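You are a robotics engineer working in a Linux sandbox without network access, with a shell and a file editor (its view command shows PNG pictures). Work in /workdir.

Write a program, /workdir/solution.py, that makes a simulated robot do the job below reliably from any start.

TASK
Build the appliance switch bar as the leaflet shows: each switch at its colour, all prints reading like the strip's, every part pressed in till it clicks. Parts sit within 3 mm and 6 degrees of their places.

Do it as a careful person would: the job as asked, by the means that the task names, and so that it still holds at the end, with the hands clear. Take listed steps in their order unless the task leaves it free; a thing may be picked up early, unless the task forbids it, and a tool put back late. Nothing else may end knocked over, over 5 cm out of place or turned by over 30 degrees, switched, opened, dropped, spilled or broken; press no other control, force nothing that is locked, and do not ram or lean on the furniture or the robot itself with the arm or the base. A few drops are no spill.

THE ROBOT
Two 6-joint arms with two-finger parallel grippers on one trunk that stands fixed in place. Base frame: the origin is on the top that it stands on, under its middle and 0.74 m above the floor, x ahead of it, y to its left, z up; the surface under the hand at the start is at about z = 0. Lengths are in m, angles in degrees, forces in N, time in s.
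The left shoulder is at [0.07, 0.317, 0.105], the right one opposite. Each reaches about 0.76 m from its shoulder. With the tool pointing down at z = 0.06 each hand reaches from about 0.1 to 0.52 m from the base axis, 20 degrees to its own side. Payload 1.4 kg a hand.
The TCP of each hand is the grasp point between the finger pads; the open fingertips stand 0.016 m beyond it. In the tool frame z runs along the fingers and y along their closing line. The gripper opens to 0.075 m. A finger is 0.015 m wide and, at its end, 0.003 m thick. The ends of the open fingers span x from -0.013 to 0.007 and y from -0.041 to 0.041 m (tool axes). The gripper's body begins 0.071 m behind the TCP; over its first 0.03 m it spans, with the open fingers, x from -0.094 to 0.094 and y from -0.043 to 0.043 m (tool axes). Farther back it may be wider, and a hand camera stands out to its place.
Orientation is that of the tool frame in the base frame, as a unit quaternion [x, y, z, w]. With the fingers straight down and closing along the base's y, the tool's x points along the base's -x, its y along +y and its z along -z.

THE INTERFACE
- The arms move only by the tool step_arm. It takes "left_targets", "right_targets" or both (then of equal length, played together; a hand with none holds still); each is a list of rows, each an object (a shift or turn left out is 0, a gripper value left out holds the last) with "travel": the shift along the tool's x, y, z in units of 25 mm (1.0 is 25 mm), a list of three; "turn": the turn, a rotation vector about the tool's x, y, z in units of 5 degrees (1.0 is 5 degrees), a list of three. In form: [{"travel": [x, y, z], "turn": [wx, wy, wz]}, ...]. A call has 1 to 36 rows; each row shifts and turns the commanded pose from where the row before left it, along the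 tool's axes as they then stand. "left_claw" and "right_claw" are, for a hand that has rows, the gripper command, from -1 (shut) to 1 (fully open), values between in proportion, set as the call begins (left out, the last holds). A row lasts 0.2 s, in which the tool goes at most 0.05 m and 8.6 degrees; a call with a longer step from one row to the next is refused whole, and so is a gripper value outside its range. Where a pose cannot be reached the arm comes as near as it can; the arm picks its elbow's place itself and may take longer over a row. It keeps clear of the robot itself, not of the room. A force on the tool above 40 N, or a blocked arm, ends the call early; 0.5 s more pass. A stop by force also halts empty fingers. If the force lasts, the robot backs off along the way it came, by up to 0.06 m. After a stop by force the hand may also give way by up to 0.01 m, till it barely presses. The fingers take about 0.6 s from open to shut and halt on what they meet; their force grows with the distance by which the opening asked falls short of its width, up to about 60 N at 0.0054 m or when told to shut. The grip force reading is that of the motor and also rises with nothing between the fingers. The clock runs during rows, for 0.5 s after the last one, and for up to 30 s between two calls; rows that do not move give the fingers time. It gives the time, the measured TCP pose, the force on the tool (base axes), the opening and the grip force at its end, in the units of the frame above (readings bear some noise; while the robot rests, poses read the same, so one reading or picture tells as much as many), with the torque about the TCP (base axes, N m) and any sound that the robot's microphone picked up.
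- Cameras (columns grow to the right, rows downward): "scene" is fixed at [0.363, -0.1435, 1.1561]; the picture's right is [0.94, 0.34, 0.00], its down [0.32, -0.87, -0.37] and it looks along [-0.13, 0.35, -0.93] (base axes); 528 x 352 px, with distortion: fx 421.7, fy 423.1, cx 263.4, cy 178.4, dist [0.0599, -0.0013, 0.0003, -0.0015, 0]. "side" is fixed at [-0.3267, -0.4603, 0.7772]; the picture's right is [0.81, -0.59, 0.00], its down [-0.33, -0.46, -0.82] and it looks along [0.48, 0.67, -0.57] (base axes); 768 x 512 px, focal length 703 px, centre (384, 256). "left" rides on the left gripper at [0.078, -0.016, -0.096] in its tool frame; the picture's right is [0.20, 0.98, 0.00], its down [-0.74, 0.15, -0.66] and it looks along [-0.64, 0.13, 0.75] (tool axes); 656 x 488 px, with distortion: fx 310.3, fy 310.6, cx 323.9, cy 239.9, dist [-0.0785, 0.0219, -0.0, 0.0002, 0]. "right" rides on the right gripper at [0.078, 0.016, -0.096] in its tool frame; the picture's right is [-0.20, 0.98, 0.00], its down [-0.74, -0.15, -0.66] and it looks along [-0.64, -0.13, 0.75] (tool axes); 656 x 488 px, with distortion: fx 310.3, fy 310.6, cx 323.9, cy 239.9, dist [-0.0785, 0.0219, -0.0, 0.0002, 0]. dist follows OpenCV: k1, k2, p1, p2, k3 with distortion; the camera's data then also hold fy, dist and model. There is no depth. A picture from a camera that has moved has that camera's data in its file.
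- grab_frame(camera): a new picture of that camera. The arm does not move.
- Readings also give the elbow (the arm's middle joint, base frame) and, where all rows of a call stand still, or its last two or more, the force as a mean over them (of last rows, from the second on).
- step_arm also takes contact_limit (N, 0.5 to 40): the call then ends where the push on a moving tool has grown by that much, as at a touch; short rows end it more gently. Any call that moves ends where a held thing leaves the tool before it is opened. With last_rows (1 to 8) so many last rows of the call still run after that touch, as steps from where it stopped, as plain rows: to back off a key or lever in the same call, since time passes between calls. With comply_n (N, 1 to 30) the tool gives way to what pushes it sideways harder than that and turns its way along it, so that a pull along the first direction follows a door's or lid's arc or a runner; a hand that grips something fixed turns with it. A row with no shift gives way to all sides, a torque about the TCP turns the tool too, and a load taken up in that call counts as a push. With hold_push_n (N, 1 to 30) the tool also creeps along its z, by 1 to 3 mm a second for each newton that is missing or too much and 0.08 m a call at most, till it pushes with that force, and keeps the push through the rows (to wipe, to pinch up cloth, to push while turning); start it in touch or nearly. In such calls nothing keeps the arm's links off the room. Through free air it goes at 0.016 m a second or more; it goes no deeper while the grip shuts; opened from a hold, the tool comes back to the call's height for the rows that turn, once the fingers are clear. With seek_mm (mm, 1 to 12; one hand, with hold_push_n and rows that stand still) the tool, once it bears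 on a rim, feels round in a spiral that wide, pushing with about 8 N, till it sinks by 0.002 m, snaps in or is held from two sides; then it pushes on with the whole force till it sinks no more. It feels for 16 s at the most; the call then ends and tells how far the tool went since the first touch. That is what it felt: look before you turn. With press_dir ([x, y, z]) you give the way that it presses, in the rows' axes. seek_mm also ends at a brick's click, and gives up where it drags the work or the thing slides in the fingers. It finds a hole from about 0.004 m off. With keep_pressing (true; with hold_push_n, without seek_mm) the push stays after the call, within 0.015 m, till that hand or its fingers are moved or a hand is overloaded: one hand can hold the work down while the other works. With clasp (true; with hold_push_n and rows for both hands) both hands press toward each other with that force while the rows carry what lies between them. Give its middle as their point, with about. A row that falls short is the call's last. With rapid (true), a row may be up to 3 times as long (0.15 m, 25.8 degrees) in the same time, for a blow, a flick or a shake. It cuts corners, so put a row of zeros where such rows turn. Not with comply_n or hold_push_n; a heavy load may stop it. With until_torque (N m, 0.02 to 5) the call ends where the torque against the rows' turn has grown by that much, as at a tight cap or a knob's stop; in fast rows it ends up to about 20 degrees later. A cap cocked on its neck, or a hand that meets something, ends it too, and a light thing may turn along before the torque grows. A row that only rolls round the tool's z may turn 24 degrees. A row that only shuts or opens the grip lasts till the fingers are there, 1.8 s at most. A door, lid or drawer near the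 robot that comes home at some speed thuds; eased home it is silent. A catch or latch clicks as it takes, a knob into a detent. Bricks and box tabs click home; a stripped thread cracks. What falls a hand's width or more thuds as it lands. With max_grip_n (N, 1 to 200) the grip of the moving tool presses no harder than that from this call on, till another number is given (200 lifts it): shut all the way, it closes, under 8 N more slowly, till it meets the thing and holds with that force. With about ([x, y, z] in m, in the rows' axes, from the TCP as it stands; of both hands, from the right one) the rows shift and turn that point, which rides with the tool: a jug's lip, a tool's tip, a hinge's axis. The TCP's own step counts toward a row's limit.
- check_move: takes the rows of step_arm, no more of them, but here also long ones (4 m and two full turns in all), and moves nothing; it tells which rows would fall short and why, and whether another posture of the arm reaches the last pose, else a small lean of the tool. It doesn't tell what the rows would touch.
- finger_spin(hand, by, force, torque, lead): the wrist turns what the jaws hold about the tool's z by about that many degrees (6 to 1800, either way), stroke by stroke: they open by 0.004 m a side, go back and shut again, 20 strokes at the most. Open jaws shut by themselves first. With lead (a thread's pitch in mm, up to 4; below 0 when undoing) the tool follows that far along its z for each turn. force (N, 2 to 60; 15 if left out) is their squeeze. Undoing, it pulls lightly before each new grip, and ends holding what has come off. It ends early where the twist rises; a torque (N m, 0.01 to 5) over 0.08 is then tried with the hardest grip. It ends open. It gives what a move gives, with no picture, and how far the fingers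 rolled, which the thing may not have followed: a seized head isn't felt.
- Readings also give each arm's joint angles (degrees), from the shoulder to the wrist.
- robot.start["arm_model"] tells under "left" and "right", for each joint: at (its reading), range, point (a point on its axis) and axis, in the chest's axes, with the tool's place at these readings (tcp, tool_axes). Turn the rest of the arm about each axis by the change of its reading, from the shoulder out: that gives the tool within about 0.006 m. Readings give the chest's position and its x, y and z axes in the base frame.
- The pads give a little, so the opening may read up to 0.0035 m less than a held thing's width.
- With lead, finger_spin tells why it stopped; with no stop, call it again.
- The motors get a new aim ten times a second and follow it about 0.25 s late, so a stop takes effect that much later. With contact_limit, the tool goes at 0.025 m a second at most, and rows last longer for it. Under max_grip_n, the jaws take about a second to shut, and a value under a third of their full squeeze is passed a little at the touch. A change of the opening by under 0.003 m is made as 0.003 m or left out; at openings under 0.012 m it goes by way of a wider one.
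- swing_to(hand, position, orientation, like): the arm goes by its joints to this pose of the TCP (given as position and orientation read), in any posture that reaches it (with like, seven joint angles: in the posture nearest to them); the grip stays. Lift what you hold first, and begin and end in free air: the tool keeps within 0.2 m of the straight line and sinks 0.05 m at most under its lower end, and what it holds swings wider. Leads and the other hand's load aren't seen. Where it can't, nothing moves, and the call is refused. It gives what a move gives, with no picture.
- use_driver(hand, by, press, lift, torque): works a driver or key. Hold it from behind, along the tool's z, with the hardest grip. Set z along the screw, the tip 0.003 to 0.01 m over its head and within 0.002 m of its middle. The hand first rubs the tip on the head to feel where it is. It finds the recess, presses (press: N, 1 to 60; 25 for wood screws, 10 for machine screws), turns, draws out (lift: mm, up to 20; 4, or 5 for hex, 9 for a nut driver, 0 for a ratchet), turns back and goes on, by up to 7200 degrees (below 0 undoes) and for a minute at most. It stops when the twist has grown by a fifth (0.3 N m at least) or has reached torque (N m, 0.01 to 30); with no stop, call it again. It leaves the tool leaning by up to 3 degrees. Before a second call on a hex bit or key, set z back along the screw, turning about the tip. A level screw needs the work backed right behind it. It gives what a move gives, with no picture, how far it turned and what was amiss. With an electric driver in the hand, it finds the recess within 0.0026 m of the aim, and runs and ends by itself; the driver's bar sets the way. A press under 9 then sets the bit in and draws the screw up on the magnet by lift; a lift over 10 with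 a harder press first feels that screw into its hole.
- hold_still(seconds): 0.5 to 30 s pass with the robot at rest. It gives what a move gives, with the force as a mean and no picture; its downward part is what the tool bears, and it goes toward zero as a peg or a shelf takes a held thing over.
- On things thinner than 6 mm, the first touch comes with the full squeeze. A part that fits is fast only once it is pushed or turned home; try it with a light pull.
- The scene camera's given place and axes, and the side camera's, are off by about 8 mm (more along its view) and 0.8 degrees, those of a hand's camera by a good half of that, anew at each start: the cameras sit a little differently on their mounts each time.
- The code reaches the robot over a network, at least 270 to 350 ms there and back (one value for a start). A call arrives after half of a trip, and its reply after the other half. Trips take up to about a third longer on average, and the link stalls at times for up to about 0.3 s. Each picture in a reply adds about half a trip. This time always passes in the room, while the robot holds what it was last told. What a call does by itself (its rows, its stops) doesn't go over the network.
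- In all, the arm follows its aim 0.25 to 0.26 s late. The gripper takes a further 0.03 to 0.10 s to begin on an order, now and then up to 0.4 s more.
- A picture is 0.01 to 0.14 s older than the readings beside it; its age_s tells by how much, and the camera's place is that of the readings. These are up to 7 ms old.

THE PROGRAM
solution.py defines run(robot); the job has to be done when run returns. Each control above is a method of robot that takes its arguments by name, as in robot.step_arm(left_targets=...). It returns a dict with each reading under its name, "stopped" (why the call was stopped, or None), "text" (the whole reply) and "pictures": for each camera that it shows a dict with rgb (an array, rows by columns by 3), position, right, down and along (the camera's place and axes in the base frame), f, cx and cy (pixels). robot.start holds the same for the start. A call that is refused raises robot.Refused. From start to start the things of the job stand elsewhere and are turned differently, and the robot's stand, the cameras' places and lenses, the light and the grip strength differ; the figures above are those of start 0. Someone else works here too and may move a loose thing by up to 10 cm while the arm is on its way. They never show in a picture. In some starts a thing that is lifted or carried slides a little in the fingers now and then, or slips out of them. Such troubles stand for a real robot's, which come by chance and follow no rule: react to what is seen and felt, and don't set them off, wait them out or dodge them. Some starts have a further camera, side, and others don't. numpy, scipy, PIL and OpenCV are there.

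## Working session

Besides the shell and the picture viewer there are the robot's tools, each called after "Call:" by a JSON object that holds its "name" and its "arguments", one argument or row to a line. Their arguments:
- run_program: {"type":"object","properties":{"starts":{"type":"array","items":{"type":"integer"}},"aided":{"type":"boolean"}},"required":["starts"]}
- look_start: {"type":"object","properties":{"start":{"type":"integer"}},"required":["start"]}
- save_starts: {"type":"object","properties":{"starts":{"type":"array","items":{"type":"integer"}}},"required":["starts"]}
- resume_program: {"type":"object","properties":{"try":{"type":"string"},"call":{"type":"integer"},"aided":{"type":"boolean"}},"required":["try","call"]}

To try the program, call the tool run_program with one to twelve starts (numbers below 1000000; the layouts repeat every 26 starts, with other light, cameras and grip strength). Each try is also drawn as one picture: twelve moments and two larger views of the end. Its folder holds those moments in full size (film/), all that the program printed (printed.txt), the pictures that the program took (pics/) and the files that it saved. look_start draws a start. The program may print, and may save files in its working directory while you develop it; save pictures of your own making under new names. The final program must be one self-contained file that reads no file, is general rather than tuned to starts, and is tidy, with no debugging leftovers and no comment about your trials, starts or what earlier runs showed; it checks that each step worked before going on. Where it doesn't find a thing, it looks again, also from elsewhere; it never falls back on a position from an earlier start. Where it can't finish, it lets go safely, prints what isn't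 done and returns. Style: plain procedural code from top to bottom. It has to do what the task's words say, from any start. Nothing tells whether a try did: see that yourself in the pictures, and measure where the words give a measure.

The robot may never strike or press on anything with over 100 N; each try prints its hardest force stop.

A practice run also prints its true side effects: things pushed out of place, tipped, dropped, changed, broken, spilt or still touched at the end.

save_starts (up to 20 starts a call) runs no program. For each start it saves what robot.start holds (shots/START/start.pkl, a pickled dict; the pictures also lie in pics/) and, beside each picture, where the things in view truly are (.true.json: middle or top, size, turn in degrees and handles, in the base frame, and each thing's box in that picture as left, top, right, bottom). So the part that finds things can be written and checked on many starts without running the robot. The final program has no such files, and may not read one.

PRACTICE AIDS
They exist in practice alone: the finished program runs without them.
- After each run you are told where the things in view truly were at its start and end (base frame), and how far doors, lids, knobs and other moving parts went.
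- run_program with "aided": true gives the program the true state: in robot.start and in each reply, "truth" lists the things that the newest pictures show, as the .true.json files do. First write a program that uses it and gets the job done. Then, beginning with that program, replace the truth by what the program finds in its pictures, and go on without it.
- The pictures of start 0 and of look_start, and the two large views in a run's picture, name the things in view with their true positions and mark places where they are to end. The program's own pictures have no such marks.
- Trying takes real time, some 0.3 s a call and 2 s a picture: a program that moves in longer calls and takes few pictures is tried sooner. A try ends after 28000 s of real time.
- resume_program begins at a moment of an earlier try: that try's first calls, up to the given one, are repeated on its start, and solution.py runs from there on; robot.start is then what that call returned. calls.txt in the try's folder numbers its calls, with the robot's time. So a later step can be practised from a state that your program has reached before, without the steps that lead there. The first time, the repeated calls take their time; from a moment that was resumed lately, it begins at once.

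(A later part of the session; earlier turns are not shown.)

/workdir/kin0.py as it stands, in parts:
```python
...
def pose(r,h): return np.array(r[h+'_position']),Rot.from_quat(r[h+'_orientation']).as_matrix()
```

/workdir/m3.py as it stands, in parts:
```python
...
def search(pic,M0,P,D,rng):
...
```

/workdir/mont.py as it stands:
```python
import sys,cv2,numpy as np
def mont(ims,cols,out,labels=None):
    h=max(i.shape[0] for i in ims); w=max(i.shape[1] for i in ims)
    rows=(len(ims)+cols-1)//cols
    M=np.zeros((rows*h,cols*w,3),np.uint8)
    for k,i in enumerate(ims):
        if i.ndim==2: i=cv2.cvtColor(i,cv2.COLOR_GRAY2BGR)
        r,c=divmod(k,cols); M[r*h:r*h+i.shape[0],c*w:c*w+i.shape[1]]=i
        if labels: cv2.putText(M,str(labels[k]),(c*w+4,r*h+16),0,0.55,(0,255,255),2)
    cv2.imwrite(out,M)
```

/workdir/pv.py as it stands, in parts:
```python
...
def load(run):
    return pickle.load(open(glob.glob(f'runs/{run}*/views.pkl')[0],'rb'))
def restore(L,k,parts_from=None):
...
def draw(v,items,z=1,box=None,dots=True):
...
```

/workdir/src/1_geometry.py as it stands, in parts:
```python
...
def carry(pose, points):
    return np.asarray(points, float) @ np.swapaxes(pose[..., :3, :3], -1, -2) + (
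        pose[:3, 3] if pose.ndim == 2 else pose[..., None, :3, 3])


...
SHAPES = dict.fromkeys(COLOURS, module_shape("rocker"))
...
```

Call:
{"name": "run_program", "arguments": {
  "starts": [3,4,5,6,8,10,11,12],
  "aided": true
}}

```text
start 3: the program ran to its end; ended at 3299 s after 1502 calls; force stops 0; side effects: none; picture: runs/035_start3/film.png
truly, at the start (base frame, m): cable grommet middle [0.18, 0.111, 0.008], turned 8.0 degrees; cable grommet middle [0.254, -0.013, 0.008], turned 10.0 degrees; grid frame middle [0.42, 0.465, 0.017], turned -90.0 degrees; red oven switch module middle [0.291, 0.13, 0.012], turned 80.0 degrees; blue fridge switch module middle [0.051, 0.562, 0.012], turned 119.0 degrees; green washer switch module middle [0.2, 0.336, 0.012], turned -13.0 degrees; yellow hood switch module middle [0.33, 0.751, 0.012], turned -166.0 degrees; fuse module middle [0.175, 0.661, 0.012], turned 168.0 degrees; fuse module middle [0.169, 0.569, 0.012], turned 130.0 degrees; fuse module middle [0.341, 0.033, 0.012], turned -93.0 degrees; fuse module middle [0.342, 0.622, 0.012], turned -158.0 degrees; clip-on face plate middle [0.42, 0.155, 0.017], turned -90.0 degrees; red tap valve middle [0.415, -0.25, 0.035], turned -90.0 degrees; cross handle middle [0.33, -0.265, 0.007], turned -100.0 degrees; blue tap valve middle [0.415, -0.18, 0.035], turned -90.0 degrees; spout bush middle [0.33, -0.175, 0.011], turned -90.0 degrees
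truly, at the end (base frame, m): 
Not done, as no grid could be fitted: grid frame, switches, fuses, face plate.

start 4: the program ran to its end; ended at 459 s after 213 calls; force stops 0; side effects: none; picture: runs/035_start4/film.png
truly, at the start (base frame, m): cable grommet middle [0.215, 0.381, 0.008], turned -118.0 degrees; cable grommet middle [0.389, -0.072, 0.008], turned -177.0 degrees; grid frame middle [0.42, 0.465, 0.017], turned -90.0 degrees; red oven switch module middle [0.118, 0.121, 0.012], turned -117.0 degrees; blue fridge switch module middle [0.282, 0.601, 0.012], turned 69.0 degrees; green washer switch module middle [0.231, 0.679, 0.012], turned -75.0 degrees; yellow hood switch module middle [0.25, 0.537, 0.012], turned -83.0 degrees; fuse module middle [0.334, 0.696, 0.012], turned -30.0 degrees; fuse module middle [0.201, 0.284, 0.012], turned 74.0 degrees; fuse module middle [0.26, 0.043, 0.012], turned 173.0 degrees; fuse module middle [0.14, 0.473, 0.012], turned -128.0 degrees; clip-on face plate middle [0.42, 0.155, 0.017], turned -90.0 degrees; red tap valve middle [0.415, -0.25, 0.035], turned -90.0 degrees; cross handle middle [0.33, -0.265, 0.007], turned -100.0 degrees; blue tap valve middle [0.415, -0.18, 0.035], turned -90.0 degrees; spout bush middle [0.33, -0.175, 0.011], turned -90.0 degrees
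truly, at the end (base frame, m): cable grommet middle [0.285, 0.37, 0.024], turned -105.0 degrees; cable grommet middle [0.285, 0.25, 0.024], turned -134.0 degrees; grid frame middle [0.358, 0.335, 0.015], turned -90.0 degrees; red oven switch module middle [0.118, 0.121, 0.012], turned -117.0 degrees; blue fridge switch module middle [0.282, 0.601, 0.012], turned 69.0 degrees; green washer switch module middle [0.231, 0.679, 0.012], turned -75.0 degrees; yellow hood switch module middle [0.25, 0.537, 0.012], turned -83.0 degrees; fuse module middle [0.334, 0.696, 0.012], turned -30.0 degrees; fuse module middle [0.201, 0.284, 0.012], turned 74.0 degrees; fuse module middle [0.26, 0.043, 0.012], turned 173.0 degrees; fuse module middle [0.14, 0.473, 0.012], turned -128.0 degrees; clip-on face plate middle [0.42, 0.155, 0.017], turned -90.0 degrees; pillar base ring middle [0.245, -0.275, 0.004], turned -90.0 degrees; cross handle middle [0.33, -0.265, 0.007], turned -100.0 degrees; blue index button middle [0.245, -0.2, 0.008], turned -90.0 degrees; spout bush middle [0.33, -0.175, 0.011], turned -90.0 degrees
Not done, as no grid could be fitted: grid frame, switches, fuses, face plate.

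start 5: the program ran to its end; ended at 415 s after 207 calls; force stops 0; side effects: none; picture: runs/035_start5/film.png
truly, at the start (base frame, m): cable grommet middle [0.147, 0.09, 0.008], turned -5.0 degrees; cable grommet middle [0.09, -0.164, 0.008], turned -85.0 degrees; grid frame middle [0.42, 0.265, 0.017], turned -90.0 degrees; red oven switch module middle [0.103, 0.022, 0.012], turned -117.0 degrees; blue fridge switch module middle [0.211, 0.454, 0.012], turned 26.0 degrees; green washer switch module middle [0.126, 0.206, 0.012], turned 88.0 degrees; yellow hood switch module middle [0.262, 0.336, 0.012], turned -68.0 degrees; fuse module middle [0.359, 0.142, 0.012], turned -170.0 degrees; fuse module middle [0.333, 0.39, 0.012], turned 63.0 degrees; fuse module middle [0.426, -0.288, 0.012], turned 74.0 degrees; fuse module middle [0.21, 0.193, 0.012], turned -10.0 degrees; clip-on face plate middle [0.42, -0.045, 0.017], turned -90.0 degrees; blue tap valve middle [0.415, -0.38, 0.035], turned -90.0 degrees; spout bush middle [0.33, -0.375, 0.011], turned -90.0 degrees; valve shroud middle [0.255, -0.325, 0.017], turned -90.0 degrees; red tap valve middle [0.415, -0.45, 0.035], turned -90.0 degrees
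truly, at the end (base frame, m): cable grommet middle [0.285, 0.17, 0.024], turned -69.0 degrees; cable grommet middle [0.285, 0.05, 0.024], turned -131.0 degrees; grid frame middle [0.285, 0.11, 0.053], turned -90.0 degrees; red oven switch module middle [0.103, 0.022, 0.012], turned -117.0 degrees; blue fridge switch module middle [0.211, 0.454, 0.012], turned 26.0 degrees; green washer switch module middle [0.126, 0.206, 0.012], turned 88.0 degrees; yellow hood switch module middle [0.262, 0.336, 0.012], turned -68.0 degrees; fuse module middle [0.361, 0.142, 0.012], turned -170.0 degrees; fuse module middle [0.331, 0.39, 0.012], turned 65.0 degrees; fuse module middle [0.426, -0.288, 0.012], turned 74.0 degrees; fuse module middle [0.21, 0.193, 0.012], turned -10.0 degrees; clip-on face plate middle [0.42, -0.045, 0.017], turned -90.0 degrees; valve shroud middle [0.255, -0.325, 0.017], turned -90.0 degrees; spout bush middle [0.33, -0.375, 0.011], turned -90.0 degrees; blue index button middle [0.245, -0.4, 0.008], turned -90.0 degrees; blue tap valve middle [0.415, -0.38, 0.035], turned -90.0 degrees
Not done, as stop here: switches, fuses, face plate.

start 6: the program ran to its end; ended at 1784 s after 858 calls; force stops 1, the hardest at 43 N; side effects: none; picture: runs/035_start6/film.png
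truly, at the start (base frame, m): cable grommet middle [0.321, 0.098, 0.008], turned -81.0 degrees; cable grommet middle [0.109, -0.083, 0.008], turned -51.0 degrees; grid frame middle [0.42, 0.465, 0.017], turned -90.0 degrees; red oven switch module middle [0.173, 0.207, 0.012], turned 10.0 degrees; blue fridge switch module middle [0.191, 0.418, 0.012], turned 154.0 degrees; green washer switch module middle [0.36, 0.262, 0.012], turned 179.0 degrees; yellow hood switch module middle [0.156, 0.603, 0.012], turned -175.0 degrees; fuse module middle [0.32, 0.526, 0.012], turned 46.0 degrees; fuse module middle [0.259, 0.605, 0.012], turned -47.0 degrees; fuse module middle [0.179, 0.05, 0.012], turned -88.0 degrees; fuse module middle [0.179, 0.504, 0.012], turned -110.0 degrees; clip-on face plate middle [0.42, 0.155, 0.017], turned -90.0 degrees; red tap valve middle [0.415, -0.25, 0.035], turned -90.0 degrees; cross handle middle [0.33, -0.265, 0.007], turned -100.0 degrees; blue tap valve middle [0.415, -0.18, 0.035], turned -90.0 degrees; spout bush middle [0.33, -0.175, 0.011], turned -90.0 degrees
truly, at the end (base frame, m): cable grommet middle [0.285, 0.37, 0.024], turned 162.0 degrees; cable grommet middle [0.285, 0.25, 0.024], turned 105.0 degrees; grid frame middle [0.285, 0.31, 0.053], turned -90.0 degrees; red oven switch module middle [0.173, 0.207, 0.012], turned 10.0 degrees; blue fridge switch module middle [0.191, 0.418, 0.012], turned 154.0 degrees; green washer switch module middle [0.362, 0.262, 0.012], turned 179.0 degrees; fuse module middle [0.32, 0.526, 0.012], turned 46.0 degrees; fuse module middle [0.259, 0.605, 0.012], turned -47.0 degrees; fuse module middle [0.179, 0.05, 0.012], turned -88.0 degrees; fuse module middle [0.179, 0.504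, 0.012], turned -110.0 degrees; clip-on face plate middle [0.42, 0.155, 0.017], turned -90.0 degrees; pillar base ring middle [0.245, -0.275, 0.004], turned -90.0 degrees; cross handle middle [0.33, -0.265, 0.007], turned -100.0 degrees; blue index button middle [0.245, -0.2, 0.008], turned -90.0 degrees; spout bush middle [0.33, -0.175, 0.011], turned -90.0 degrees; red tap valve middle [0.415, -0.25, 0.035], turned -90.0 degrees
Not done, as stop here: switches, fuses, face plate.

start 8: the program ran to its end; ended at 4376 s after 2092 calls; force stops 2, the hardest at 41 N; side effects: none; picture: runs/035_start8/film.png
truly, at the start (base frame, m): cable grommet middle [0.183, -0.241, 0.008], turned 28.0 degrees; cable grommet middle [0.196, -0.108, 0.008], turned 169.0 degrees; grid frame middle [0.42, 0.265, 0.017], turned -90.0 degrees; red oven switch module middle [0.155, 0.057, 0.012], turned 167.0 degrees; blue fridge switch module middle [0.286, 0.506, 0.012], turned 109.0 degrees; green washer switch module middle [0.241, 0.381, 0.012], turned -94.0 degrees; yellow hood switch module middle [0.242, 0.303, 0.012], turned -119.0 degrees; fuse module middle [0.202, 0.231, 0.012], turned 29.0 degrees; fuse module middle [0.364, 0.239, 0.012], turned 30.0 degrees; fuse module middle [0.081, -0.105, 0.012], turned 143.0 degrees; fuse module middle [0.228, 0.511, 0.012], turned 5.0 degrees; clip-on face plate middle [0.42, -0.045, 0.017], turned -90.0 degrees; blue tap valve middle [0.415, -0.38, 0.035], turned -90.0 degrees; spout bush middle [0.33, -0.375, 0.011], turned -90.0 degrees; valve shroud middle [0.255, -0.325, 0.017], turned -90.0 degrees; red tap valve middle [0.415, -0.45, 0.035], turned -90.0 degrees
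truly, at the end (base frame, m): cable grommet middle [0.285, 0.05, 0.024], turned 99.0 degrees; cable grommet middle [0.285, 0.17, 0.024], turned -166.0 degrees; grid frame middle [0.288, 0.13, 0.053], turned -90.0 degrees; red oven switch module middle [0.156, 0.057, 0.012], turned 166.0 degrees; blue fridge switch module middle [0.286, 0.506, 0.012], turned 109.0 degrees; green washer switch module middle [0.241, 0.381, 0.012], turned -94.0 degrees; yellow hood switch module middle [0.242, 0.303, 0.012], turned -119.0 degrees; fuse module middle [0.202, 0.231, 0.012], turned 29.0 degrees; fuse module middle [0.364, 0.239, 0.012], turned 30.0 degrees; fuse module middle [0.081, -0.105, 0.012], turned 143.0 degrees; fuse module middle [0.228, 0.511, 0.012], turned 5.0 degrees; clip-on face plate middle [0.42, -0.045, 0.017], turned -90.0 degrees; valve shroud middle [0.255, -0.325, 0.017], turned -90.0 degrees; spout bush middle [0.33, -0.375, 0.011], turned -90.0 degrees; blue index button middle [0.245, -0.4, 0.008], turned -90.0 degrees; blue tap valve middle [0.415, -0.38, 0.035], turned -90.0 degrees
Not done, as no grid could be fitted: grid frame, switches, fuses, face plate.

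start 10: the program ran to its end; ended at 347 s after 164 calls; force stops 0; side effects: none; picture: runs/035_start10/film.png
truly, at the start (base frame, m): cable grommet middle [0.28, 0.032, 0.008], turned -111.0 degrees; cable grommet middle [0.196, 0.202, 0.008], turned -129.0 degrees; grid frame middle [0.42, 0.465, 0.017], turned -90.0 degrees; red oven switch module middle [0.267, 0.125, 0.012], turned -75.0 degrees; blue fridge switch module middle [0.357, 0.646, 0.012], turned -50.0 degrees; green washer switch module middle [0.199, 0.494, 0.012], turned -7.0 degrees; yellow hood switch module middle [0.236, 0.636, 0.012], turned -64.0 degrees; fuse module middle [0.357, 0.718, 0.012], turned 165.0 degrees; fuse module middle [0.053, 0.487, 0.012], turned 68.0 degrees; fuse module middle [0.424, -0.086, 0.012], turned -86.0 degrees; fuse module middle [0.131, 0.723, 0.012], turned 24.0 degrees; clip-on face plate middle [0.42, 0.155, 0.017], turned -90.0 degrees; red tap valve middle [0.415, -0.25, 0.035], turned -90.0 degrees; cross handle middle [0.33, -0.265, 0.007], turned -100.0 degrees; blue tap valve middle [0.415, -0.18, 0.035], turned -90.0 degrees; spout bush middle [0.33, -0.175, 0.011], turned -90.0 degrees
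truly, at the end (base frame, m): cable grommet middle [0.285, 0.25, 0.024], turned -68.0 degrees; cable grommet middle [0.285, 0.37, 0.024], turned -162.0 degrees; grid frame middle [0.356, 0.391, 0.015], turned -90.0 degrees; red oven switch module middle [0.267, 0.125, 0.012], turned -75.0 degrees; blue fridge switch module middle [0.357, 0.646, 0.012], turned -50.0 degrees; green washer switch module middle [0.199, 0.494, 0.012], turned -7.0 degrees; yellow hood switch module middle [0.236, 0.636, 0.012], turned -64.0 degrees; fuse module middle [0.357, 0.718, 0.012], turned 165.0 degrees; fuse module middle [0.053, 0.487, 0.012], turned 68.0 degrees; fuse module middle [0.424, -0.086, 0.012], turned -86.0 degrees; fuse module middle [0.131, 0.723, 0.012], turned 24.0 degrees; clip-on face plate middle [0.42, 0.155, 0.017], turned -90.0 degrees; pillar base ring middle [0.245, -0.275, 0.004], turned -90.0 degrees; cross handle middle [0.33, -0.265, 0.007], turned -100.0 degrees; blue index button middle [0.245, -0.2, 0.008], turned -90.0 degrees; spout bush middle [0.33, -0.175, 0.011], turned -90.0 degrees
Not done, as no grid could be fitted: grid frame, switches, fuses, face plate.

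start 11: the program ran to its end; ended at 331 s after 171 calls; force stops 0; side effects: none; picture: runs/035_start11/film.png
truly, at the start (base frame, m): cable grommet middle [0.351, -0.124, 0.008], turned -108.0 degrees; cable grommet middle [0.321, -0.008, 0.008], turned -79.0 degrees; grid frame middle [0.42, 0.465, 0.017], turned -90.0 degrees; red oven switch module middle [0.219, 0.095, 0.012], turned -127.0 degrees; blue fridge switch module middle [0.31, 0.601, 0.012], turned 63.0 degrees; green washer switch module middle [0.365, 0.47, 0.012], turned -128.0 degrees; yellow hood switch module middle [0.036, 0.628, 0.012], turned -68.0 degrees; fuse module middle [0.391, 0.702, 0.012], turned 146.0 degrees; fuse module middle [0.088, 0.546, 0.012], turned -8.0 degrees; fuse module middle [0.203, -0.067, 0.012], turned -92.0 degrees; fuse module middle [0.131, 0.387, 0.012], turned -63.0 degrees; clip-on face plate middle [0.42, 0.155, 0.017], turned -90.0 degrees; red tap valve middle [0.415, -0.25, 0.035], turned -90.0 degrees; cross handle middle [0.33, -0.265, 0.007], turned -100.0 degrees; blue tap valve middle [0.415, -0.18, 0.035], turned -90.0 degrees; spout bush middle [0.33, -0.175, 0.011], turned -90.0 degrees
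truly, at the end (base frame, m): cable grommet middle [0.285, 0.37, 0.024], turned -64.0 degrees; cable grommet middle [0.285, 0.25, 0.024], turned -28.0 degrees; grid frame middle [0.285, 0.31, 0.053], turned -90.0 degrees; red oven switch module middle [0.219, 0.095, 0.012], turned -127.0 degrees; blue fridge switch module middle [0.31, 0.601, 0.012], turned 63.0 degrees; green washer switch module middle [0.365, 0.47, 0.012], turned -129.0 degrees; yellow hood switch module middle [0.036, 0.628, 0.012], turned -68.0 degrees; fuse module middle [0.391, 0.702, 0.012], turned 146.0 degrees; fuse module middle [0.088, 0.546, 0.012], turned -8.0 degrees; fuse module middle [0.203, -0.067, 0.012], turned -92.0 degrees; fuse module middle [0.131, 0.387, 0.012], turned -63.0 degrees; clip-on face plate middle [0.42, 0.155, 0.017], turned -90.0 degrees; pillar base ring middle [0.245, -0.275, 0.004], turned -90.0 degrees; cross handle middle [0.33, -0.265, 0.007], turned -100.0 degrees; blue index button middle [0.245, -0.2, 0.008], turned -90.0 degrees; spout bush middle [0.33, -0.175, 0.011], turned -90.0 degrees
Not done, as stop here: switches, fuses, face plate.

start 12: the program ran to its end; ended at 337 s after 180 calls; force stops 0; side effects: none; picture: runs/035_start12/film.png
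truly, at the start (base frame, m): cable grommet middle [0.201, 0.227, 0.008], turned 150.0 degrees; cable grommet middle [0.272, -0.008, 0.008], turned -129.0 degrees; grid frame middle [0.42, 0.465, 0.017], turned -90.0 degrees; red oven switch module middle [0.209, 0.04, 0.012], turned 20.0 degrees; blue fridge switch module middle [0.153, 0.629, 0.012], turned -72.0 degrees; green washer switch module middle [0.318, 0.545, 0.012], turned 60.0 degrees; yellow hood switch module middle [0.228, 0.634, 0.012], turned -3.0 degrees; fuse module middle [0.179, 0.378, 0.012], turned -17.0 degrees; fuse module middle [0.345, 0.693, 0.012], turned -73.0 degrees; fuse module middle [0.323, -0.07, 0.012], turned -96.0 degrees; fuse module middle [0.1, 0.7, 0.012], turned 47.0 degrees; clip-on face plate middle [0.42, 0.155, 0.017], turned -90.0 degrees; red tap valve middle [0.415, -0.25, 0.035], turned -90.0 degrees; cross handle middle [0.33, -0.265, 0.007], turned -100.0 degrees; blue tap valve middle [0.415, -0.18, 0.035], turned -90.0 degrees; spout bush middle [0.33, -0.175, 0.011], turned -90.0 degrees
truly, at the end (base frame, m): cable grommet middle [0.285, 0.25, 0.024], turned 149.0 degrees; cable grommet middle [0.285, 0.37, 0.024], turned -83.0 degrees; grid frame middle [0.285, 0.31, 0.053], turned -90.0 degrees; red oven switch module middle [0.209, 0.04, 0.012], turned 20.0 degrees; blue fridge switch module middle [0.153, 0.629, 0.012], turned -72.0 degrees; green washer switch module middle [0.318, 0.545, 0.012], turned 60.0 degrees; yellow hood switch module middle [0.228, 0.634, 0.012], turned -3.0 degrees; fuse module middle [0.179, 0.378, 0.012], turned -17.0 degrees; fuse module middle [0.345, 0.693, 0.012], turned -73.0 degrees; fuse module middle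 [0.323, -0.07, 0.012], turned -96.0 degrees; fuse module middle [0.1, 0.7, 0.012], turned 47.0 degrees; clip-on face plate middle [0.42, 0.155, 0.017], turned -90.0 degrees; pillar base ring middle [0.245, -0.275, 0.004], turned -90.0 degrees; cross handle middle [0.33, -0.265, 0.007], turned -100.0 degrees; blue index button middle [0.245, -0.2, 0.008], turned -90.0 degrees; spout bush middle [0.33, -0.175, 0.011], turned -90.0 degrees
Not done, as stop here: switches, fuses, face plate.
```

```bash
cd /workdir; export OMP_NUM_THREADS=1; python sm.py 035 | cut -c1-700; cat > d8.py <<'EOF'
from pv import *
import re
def tobar(c,y0): return np.array([y0-c[1]*1000,c[0]*1000-285,c[2]*1000])
ims=[];names=[]
for d in sorted(glob.glob('runs/035*')):
    L=pickle.load(open(d+'/views.pkl','rb')); y0=110 if d.endswith(('t5','t8')) else 310
    m=[int(re.search(r'v(\d+)\]',l)[1]) for l in open(d+'/dev.txt') if 'DROP grid' in l]
    if not m: continue
    k=m[0]+1; v=restore(L,k); print(d,k,[(tobar(t['centre'],y0).round().tolist(),t['tilt'],t['yaw']) for t in L[k]['truth'] if 'grid' in t['name']],end=' -> ')
    P=[p for p in L[min(k+1,len(L)-1)]['parts'] if p.kind=='grid']; print([(carry(p.pose,(0,0,4.3)).round().tolist(),p.pose[2,:3].round(2).tolist(),round(p.score,2)) for p in P])
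    ims.append(cv2.resize(draw(v,[(SHAPES['grid'],p.pose) for p in P]),None,fx=.75,fy=.75,interpolation=cv2.INTER_AREA)); names.append(d[9:])
mont(ims,3,'v/a.png',names)
EOF
python d8.py
```

```text
035_start10 .
   DROP-gro !slip@18 .!fingers did not get ro@20 .GRO .GRO .
   DROP-gri !slip@32 nograspx39@33  real time 270 cpu 77 mem 214 
035_start11 .lost@15 .
   DROP-gro !slip@17 .GRO .GRO .
   DROP-gri !slip@30 .seek@38 GRI  real time 221 cpu 26 mem 222 
035_start12 .
   DROP-gro !slip@18 .GRO .GRO .
   DROP-gri !slip@33 .GRI  real time 211 cpu 25 mem 222 
035_start3 .
   DROP-gro !slip@12 fallen .GRO? pressx2@22 !did not click@24 .recons nograsp@25 shove@25 nograsp@27 shove@27 nograsp@29 ...lost@36 recons .GRO .GRO .
   DROP-gri !slip@48 nograspx7@49 .GRI? pressx3@55 !did not click@58 .GRI? pressx3@63 !did not click@66 .GRI? pressx3@73 !did not click@76 .GRI? pressx3@81 !did not click@84 .seek@91 GRI? pressx3@92 !did not click@95 .GRI? pressx3@101 !did not click@104 .GRI? pressx3@111 !did not click@114 nograspx7@115 .GRI? pressx3@122 !did not click@125 .GRI? pressx3@132 !did not click@135 .seek@139 GRI? pressx3@140 !did not click@143 .GRI? pressx3@148 !did not click@151 .GRI? pressx3@156 !did not click@159 .GRI? pressx3@165 !did not click@168 .GRI? pressx3@174 !did not click@177 .GRI? pressx3@186 !did not click@189 .!fingers did not get ro@190 .!fingers did not get ro@191 .!fingers did not get ro@192 .!f
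035_start4 .
   DROP-gro !slip@13 .GRO .!no clear way for arm@21 .!no clear way for arm@21 .....GRO .
   DROP-gri !slip@41 nograspx39@42  real time 357 cpu 107 mem 224 
035_start5 .
   DROP-gro !slip@14 .GRO ..GRO .
   DROP-gri !slip@37 nograspx7@38 .GRI  real time 272 cpu 44 mem 223 
035_start6 .
   DROP-gro !slip@14 fallen .!arm was stopped: stopp@20 !has left fingers@21 fallen nograsp@24 shove@24 lost@26 ..recons ..GRO fallen nograsp@50 shove@50 lost@52 fallen nograsp@67 shove@67 lost@69 fallen ...lost@89 recons .GRO .
   DROP-gri !slip@97 .GRI? pressx3@106 !did not click@109 .GRI? pressx3@114 !did not click@117 .GRI? pressx3@123 !did not click@126 .GRI? pressx3@132 !did not click@135 .GRI? pressx3@141 !did not click@144 .!fingers did not get ro@145 .seek@152 GRI? !did not click@153 .GRI  real time 988 cpu 148 mem 289 
035_start8 .
   DROP-gro !slip@14 .lost@22 .b GRO .!arm was stopped: stopp@33 .!arm was stopped: stopp@34 .!fingers did not get ro@35 .!fingers did not get ro@36 shove@36 recons ...lost@45 recons .GRO? press@51 .
   DROP-gri !slip@54 nograspx7@55 .GRI? pressx3@66 !did not click@69 .GRI? pressx3@75 !did not click@78 .GRI? pressx3@83 !did not click@86 .seek@92 GRI? pressx3@93 !did not click@96 .GRI? pressx3@102 !did not click@105 .GRI? pressx3@110 !did not click@113 .GRI? pressx3@118 !did not click@121 .GRI? pressx3@129 !did not click@132 .seek@137 GRI? pressx3@138 !did not click@141 .GRI? pressx3@147 !did not click@150 .seek@156 GRI? pressx3@157 !did not click@160 .GRI? pressx3@165 !did not click@168 .seek@172 GRI? pressx3@173 !did not click@176 .GRI? pressx3@181 !did not click@184 nograspx7@185 .GRI? pressx3@191 !did not click@194 .!fingers did not get ro@195 .!fingers did not get ro@196 .seek@203 GR
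runs/035_start10 33 [([-81.0, 71.0, 15.0], 25, -90.0)] -> []
runs/035_start11 31 [([-143.0, 121.0, 24.0], 16, -99.0)] -> [([-143.0, 121.0, 24.0], [-0.0, -0.29, 0.96], np.float64(0.93))]
runs/035_start12 34 [([-119.0, 114.0, 17.0], 0, -90.0)] -> [([-119.0, 115.0, 16.0], [-0.01, 0.05, 1.0], np.float64(0.84))]
runs/035_start3 49 [([-26.0, 83.0, 20.0], 174, -96.0)] -> []
runs/035_start4 42 [([-25.0, 73.0, 15.0], 157, -90.0)] -> []
runs/035_start5 38 [([-192.0, 110.0, 15.0], 14, -82.0)] -> []
runs/035_start6 98 [([-47.0, 90.0, 20.0], 7, -87.0)] -> [([-73.0, 88.0, 17.0], [0.12, 0.0, 0.99], np.float64(0.74))]
runs/035_start8 55 [([-46.0, 73.0, 27.0], 172, -79.0)] -> []
```

View /workdir/v/a.png

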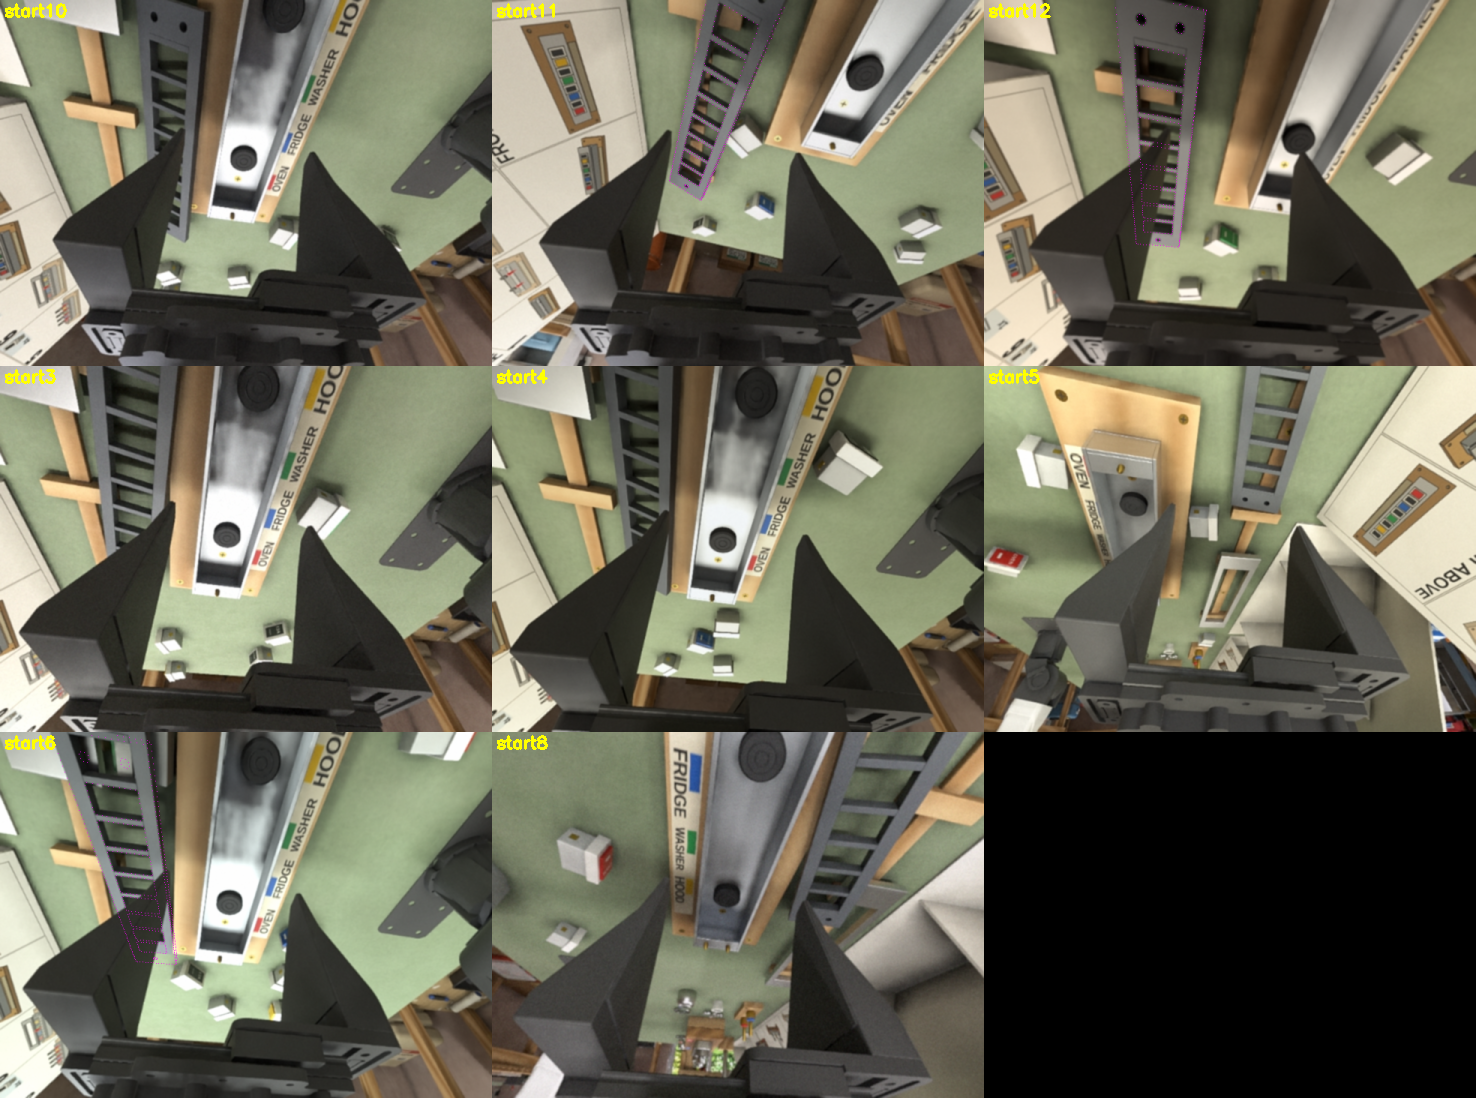

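```bash
cd /workdir; ls; wc -l src/*; cat fin.py; cat mk.sh
```

```text
__pycache__
_e.py
_final.py
_rs.py
a1.py
a2.py
a3.py
a4.py
a5.py
c1.py
c2.py
cal.pkl
chk.py
d1.py
d2.py
d3.py
d4.py
d5.py
d6.py
d7.py
d8.py
dev.py
droptab.pkl
dv.py
e1.py
e2.py
e3.py
e4.py
e5.py
e6.py
ed.py
ef.py
en.py
faces.pkl
fin.py
fing.pkl
fn.sh
g1.py
g10.py
g11.py
g2.py
g3.py
g4.py
g5.py
g6.py
g7.py
g8.py
g9.py
k1.py
kin0.py
lg.sh
m1.py
m10.py
m11.py
m2.py
m3.py
m4.py
m4.txt
m5.py
m6.py
m7.py
m8.py
m9.py
mem.py
mk.sh
modfit.pkl
mont.py
mp.py
o1.txt
o2.txt
pg.py
pics
pv.py
pz.py
refused.pkl
rs.py
runs
scan2.pkl
seed.py
selfb.pkl
shots
sm.py
solution.py
src
src_020
src_029
src_034
start0
t1.py
t10.py
t11.py
t12.py
t13.py
t14.py
t15.py
t16.py
t17.py
t18.py
t19.py
t2.py
t20.py
t21.py
t22.py
t23.py
t24.py
t25.py
t26.py
t27.py
t28.py
t29.py
t3.py
t30.py
t31.py
t32.py
t33.py
t34.py
t35.py
t36.py
t37.py
t38.py
t39.py
t4.py
t40.py
t41.py
t42.py
t43.py
t44.py
t45.py
t46.py
t47.py
t48.py
t5.py
t6.py
t7.py
t8.py
t9.py
tr.py
v
why.py
x1.py
x10.py
x11.py
x12.py
x2.py
x3.py
x4.py
x5.py
x6.py
x7.py
x8.py
x9.py
  247 src/1_geometry.py
  379 src/2_arm.py
  516 src/3_vision.py
  150 src/4_search.py
  173 src/5_planning.py
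  229 src/6_handling.py
  164 src/7_job.py
 1858 total
# fin.py [out]: the sources without the debugging calls
import ast,glob,sys,re
s=''.join(open(f).read() for f in sorted(glob.glob('src/[1-9]*.py')))
L=s.split('\n'); drop=set()
for n in ast.walk(ast.parse(s)):
    if isinstance(n,ast.Expr) and isinstance(n.value,ast.Call) and getattr(n.value.func,'id','') in('dbg','_parts'):
        drop|=set(range(n.lineno-1,n.end_lineno))
s='\n'.join(l for k,l in enumerate(L) if k not in drop)
t=ast.parse(s)
for n in ast.walk(t):
    if isinstance(n,ast.ExceptHandler) and n.name and not any(isinstance(m,ast.Name) and m.id==n.name for m in ast.walk(n)):
        L=s.split('\n'); L[n.lineno-1]=L[n.lineno-1].replace(' as '+n.name,''); s='\n'.join(L)
assert 'dbg' not in s and '_parts(' not in s
open(sys.argv[1] if sys.argv[1:] else 'solution.py','w').write(s); compile(s,'s','exec')
print(s.count('\n'),'lines; longest',max(map(len,s.split('\n'))), 'over 130:', sum(len(l)>130 for l in s.split('\n')))
#!/bin/bash
# mk.sh [extra files]: builds solution.py with the development hooks
cat src/[1-9]*.py "$@" dev.py > solution.py && python -m py_compile solution.py && wc -l solution.py
```

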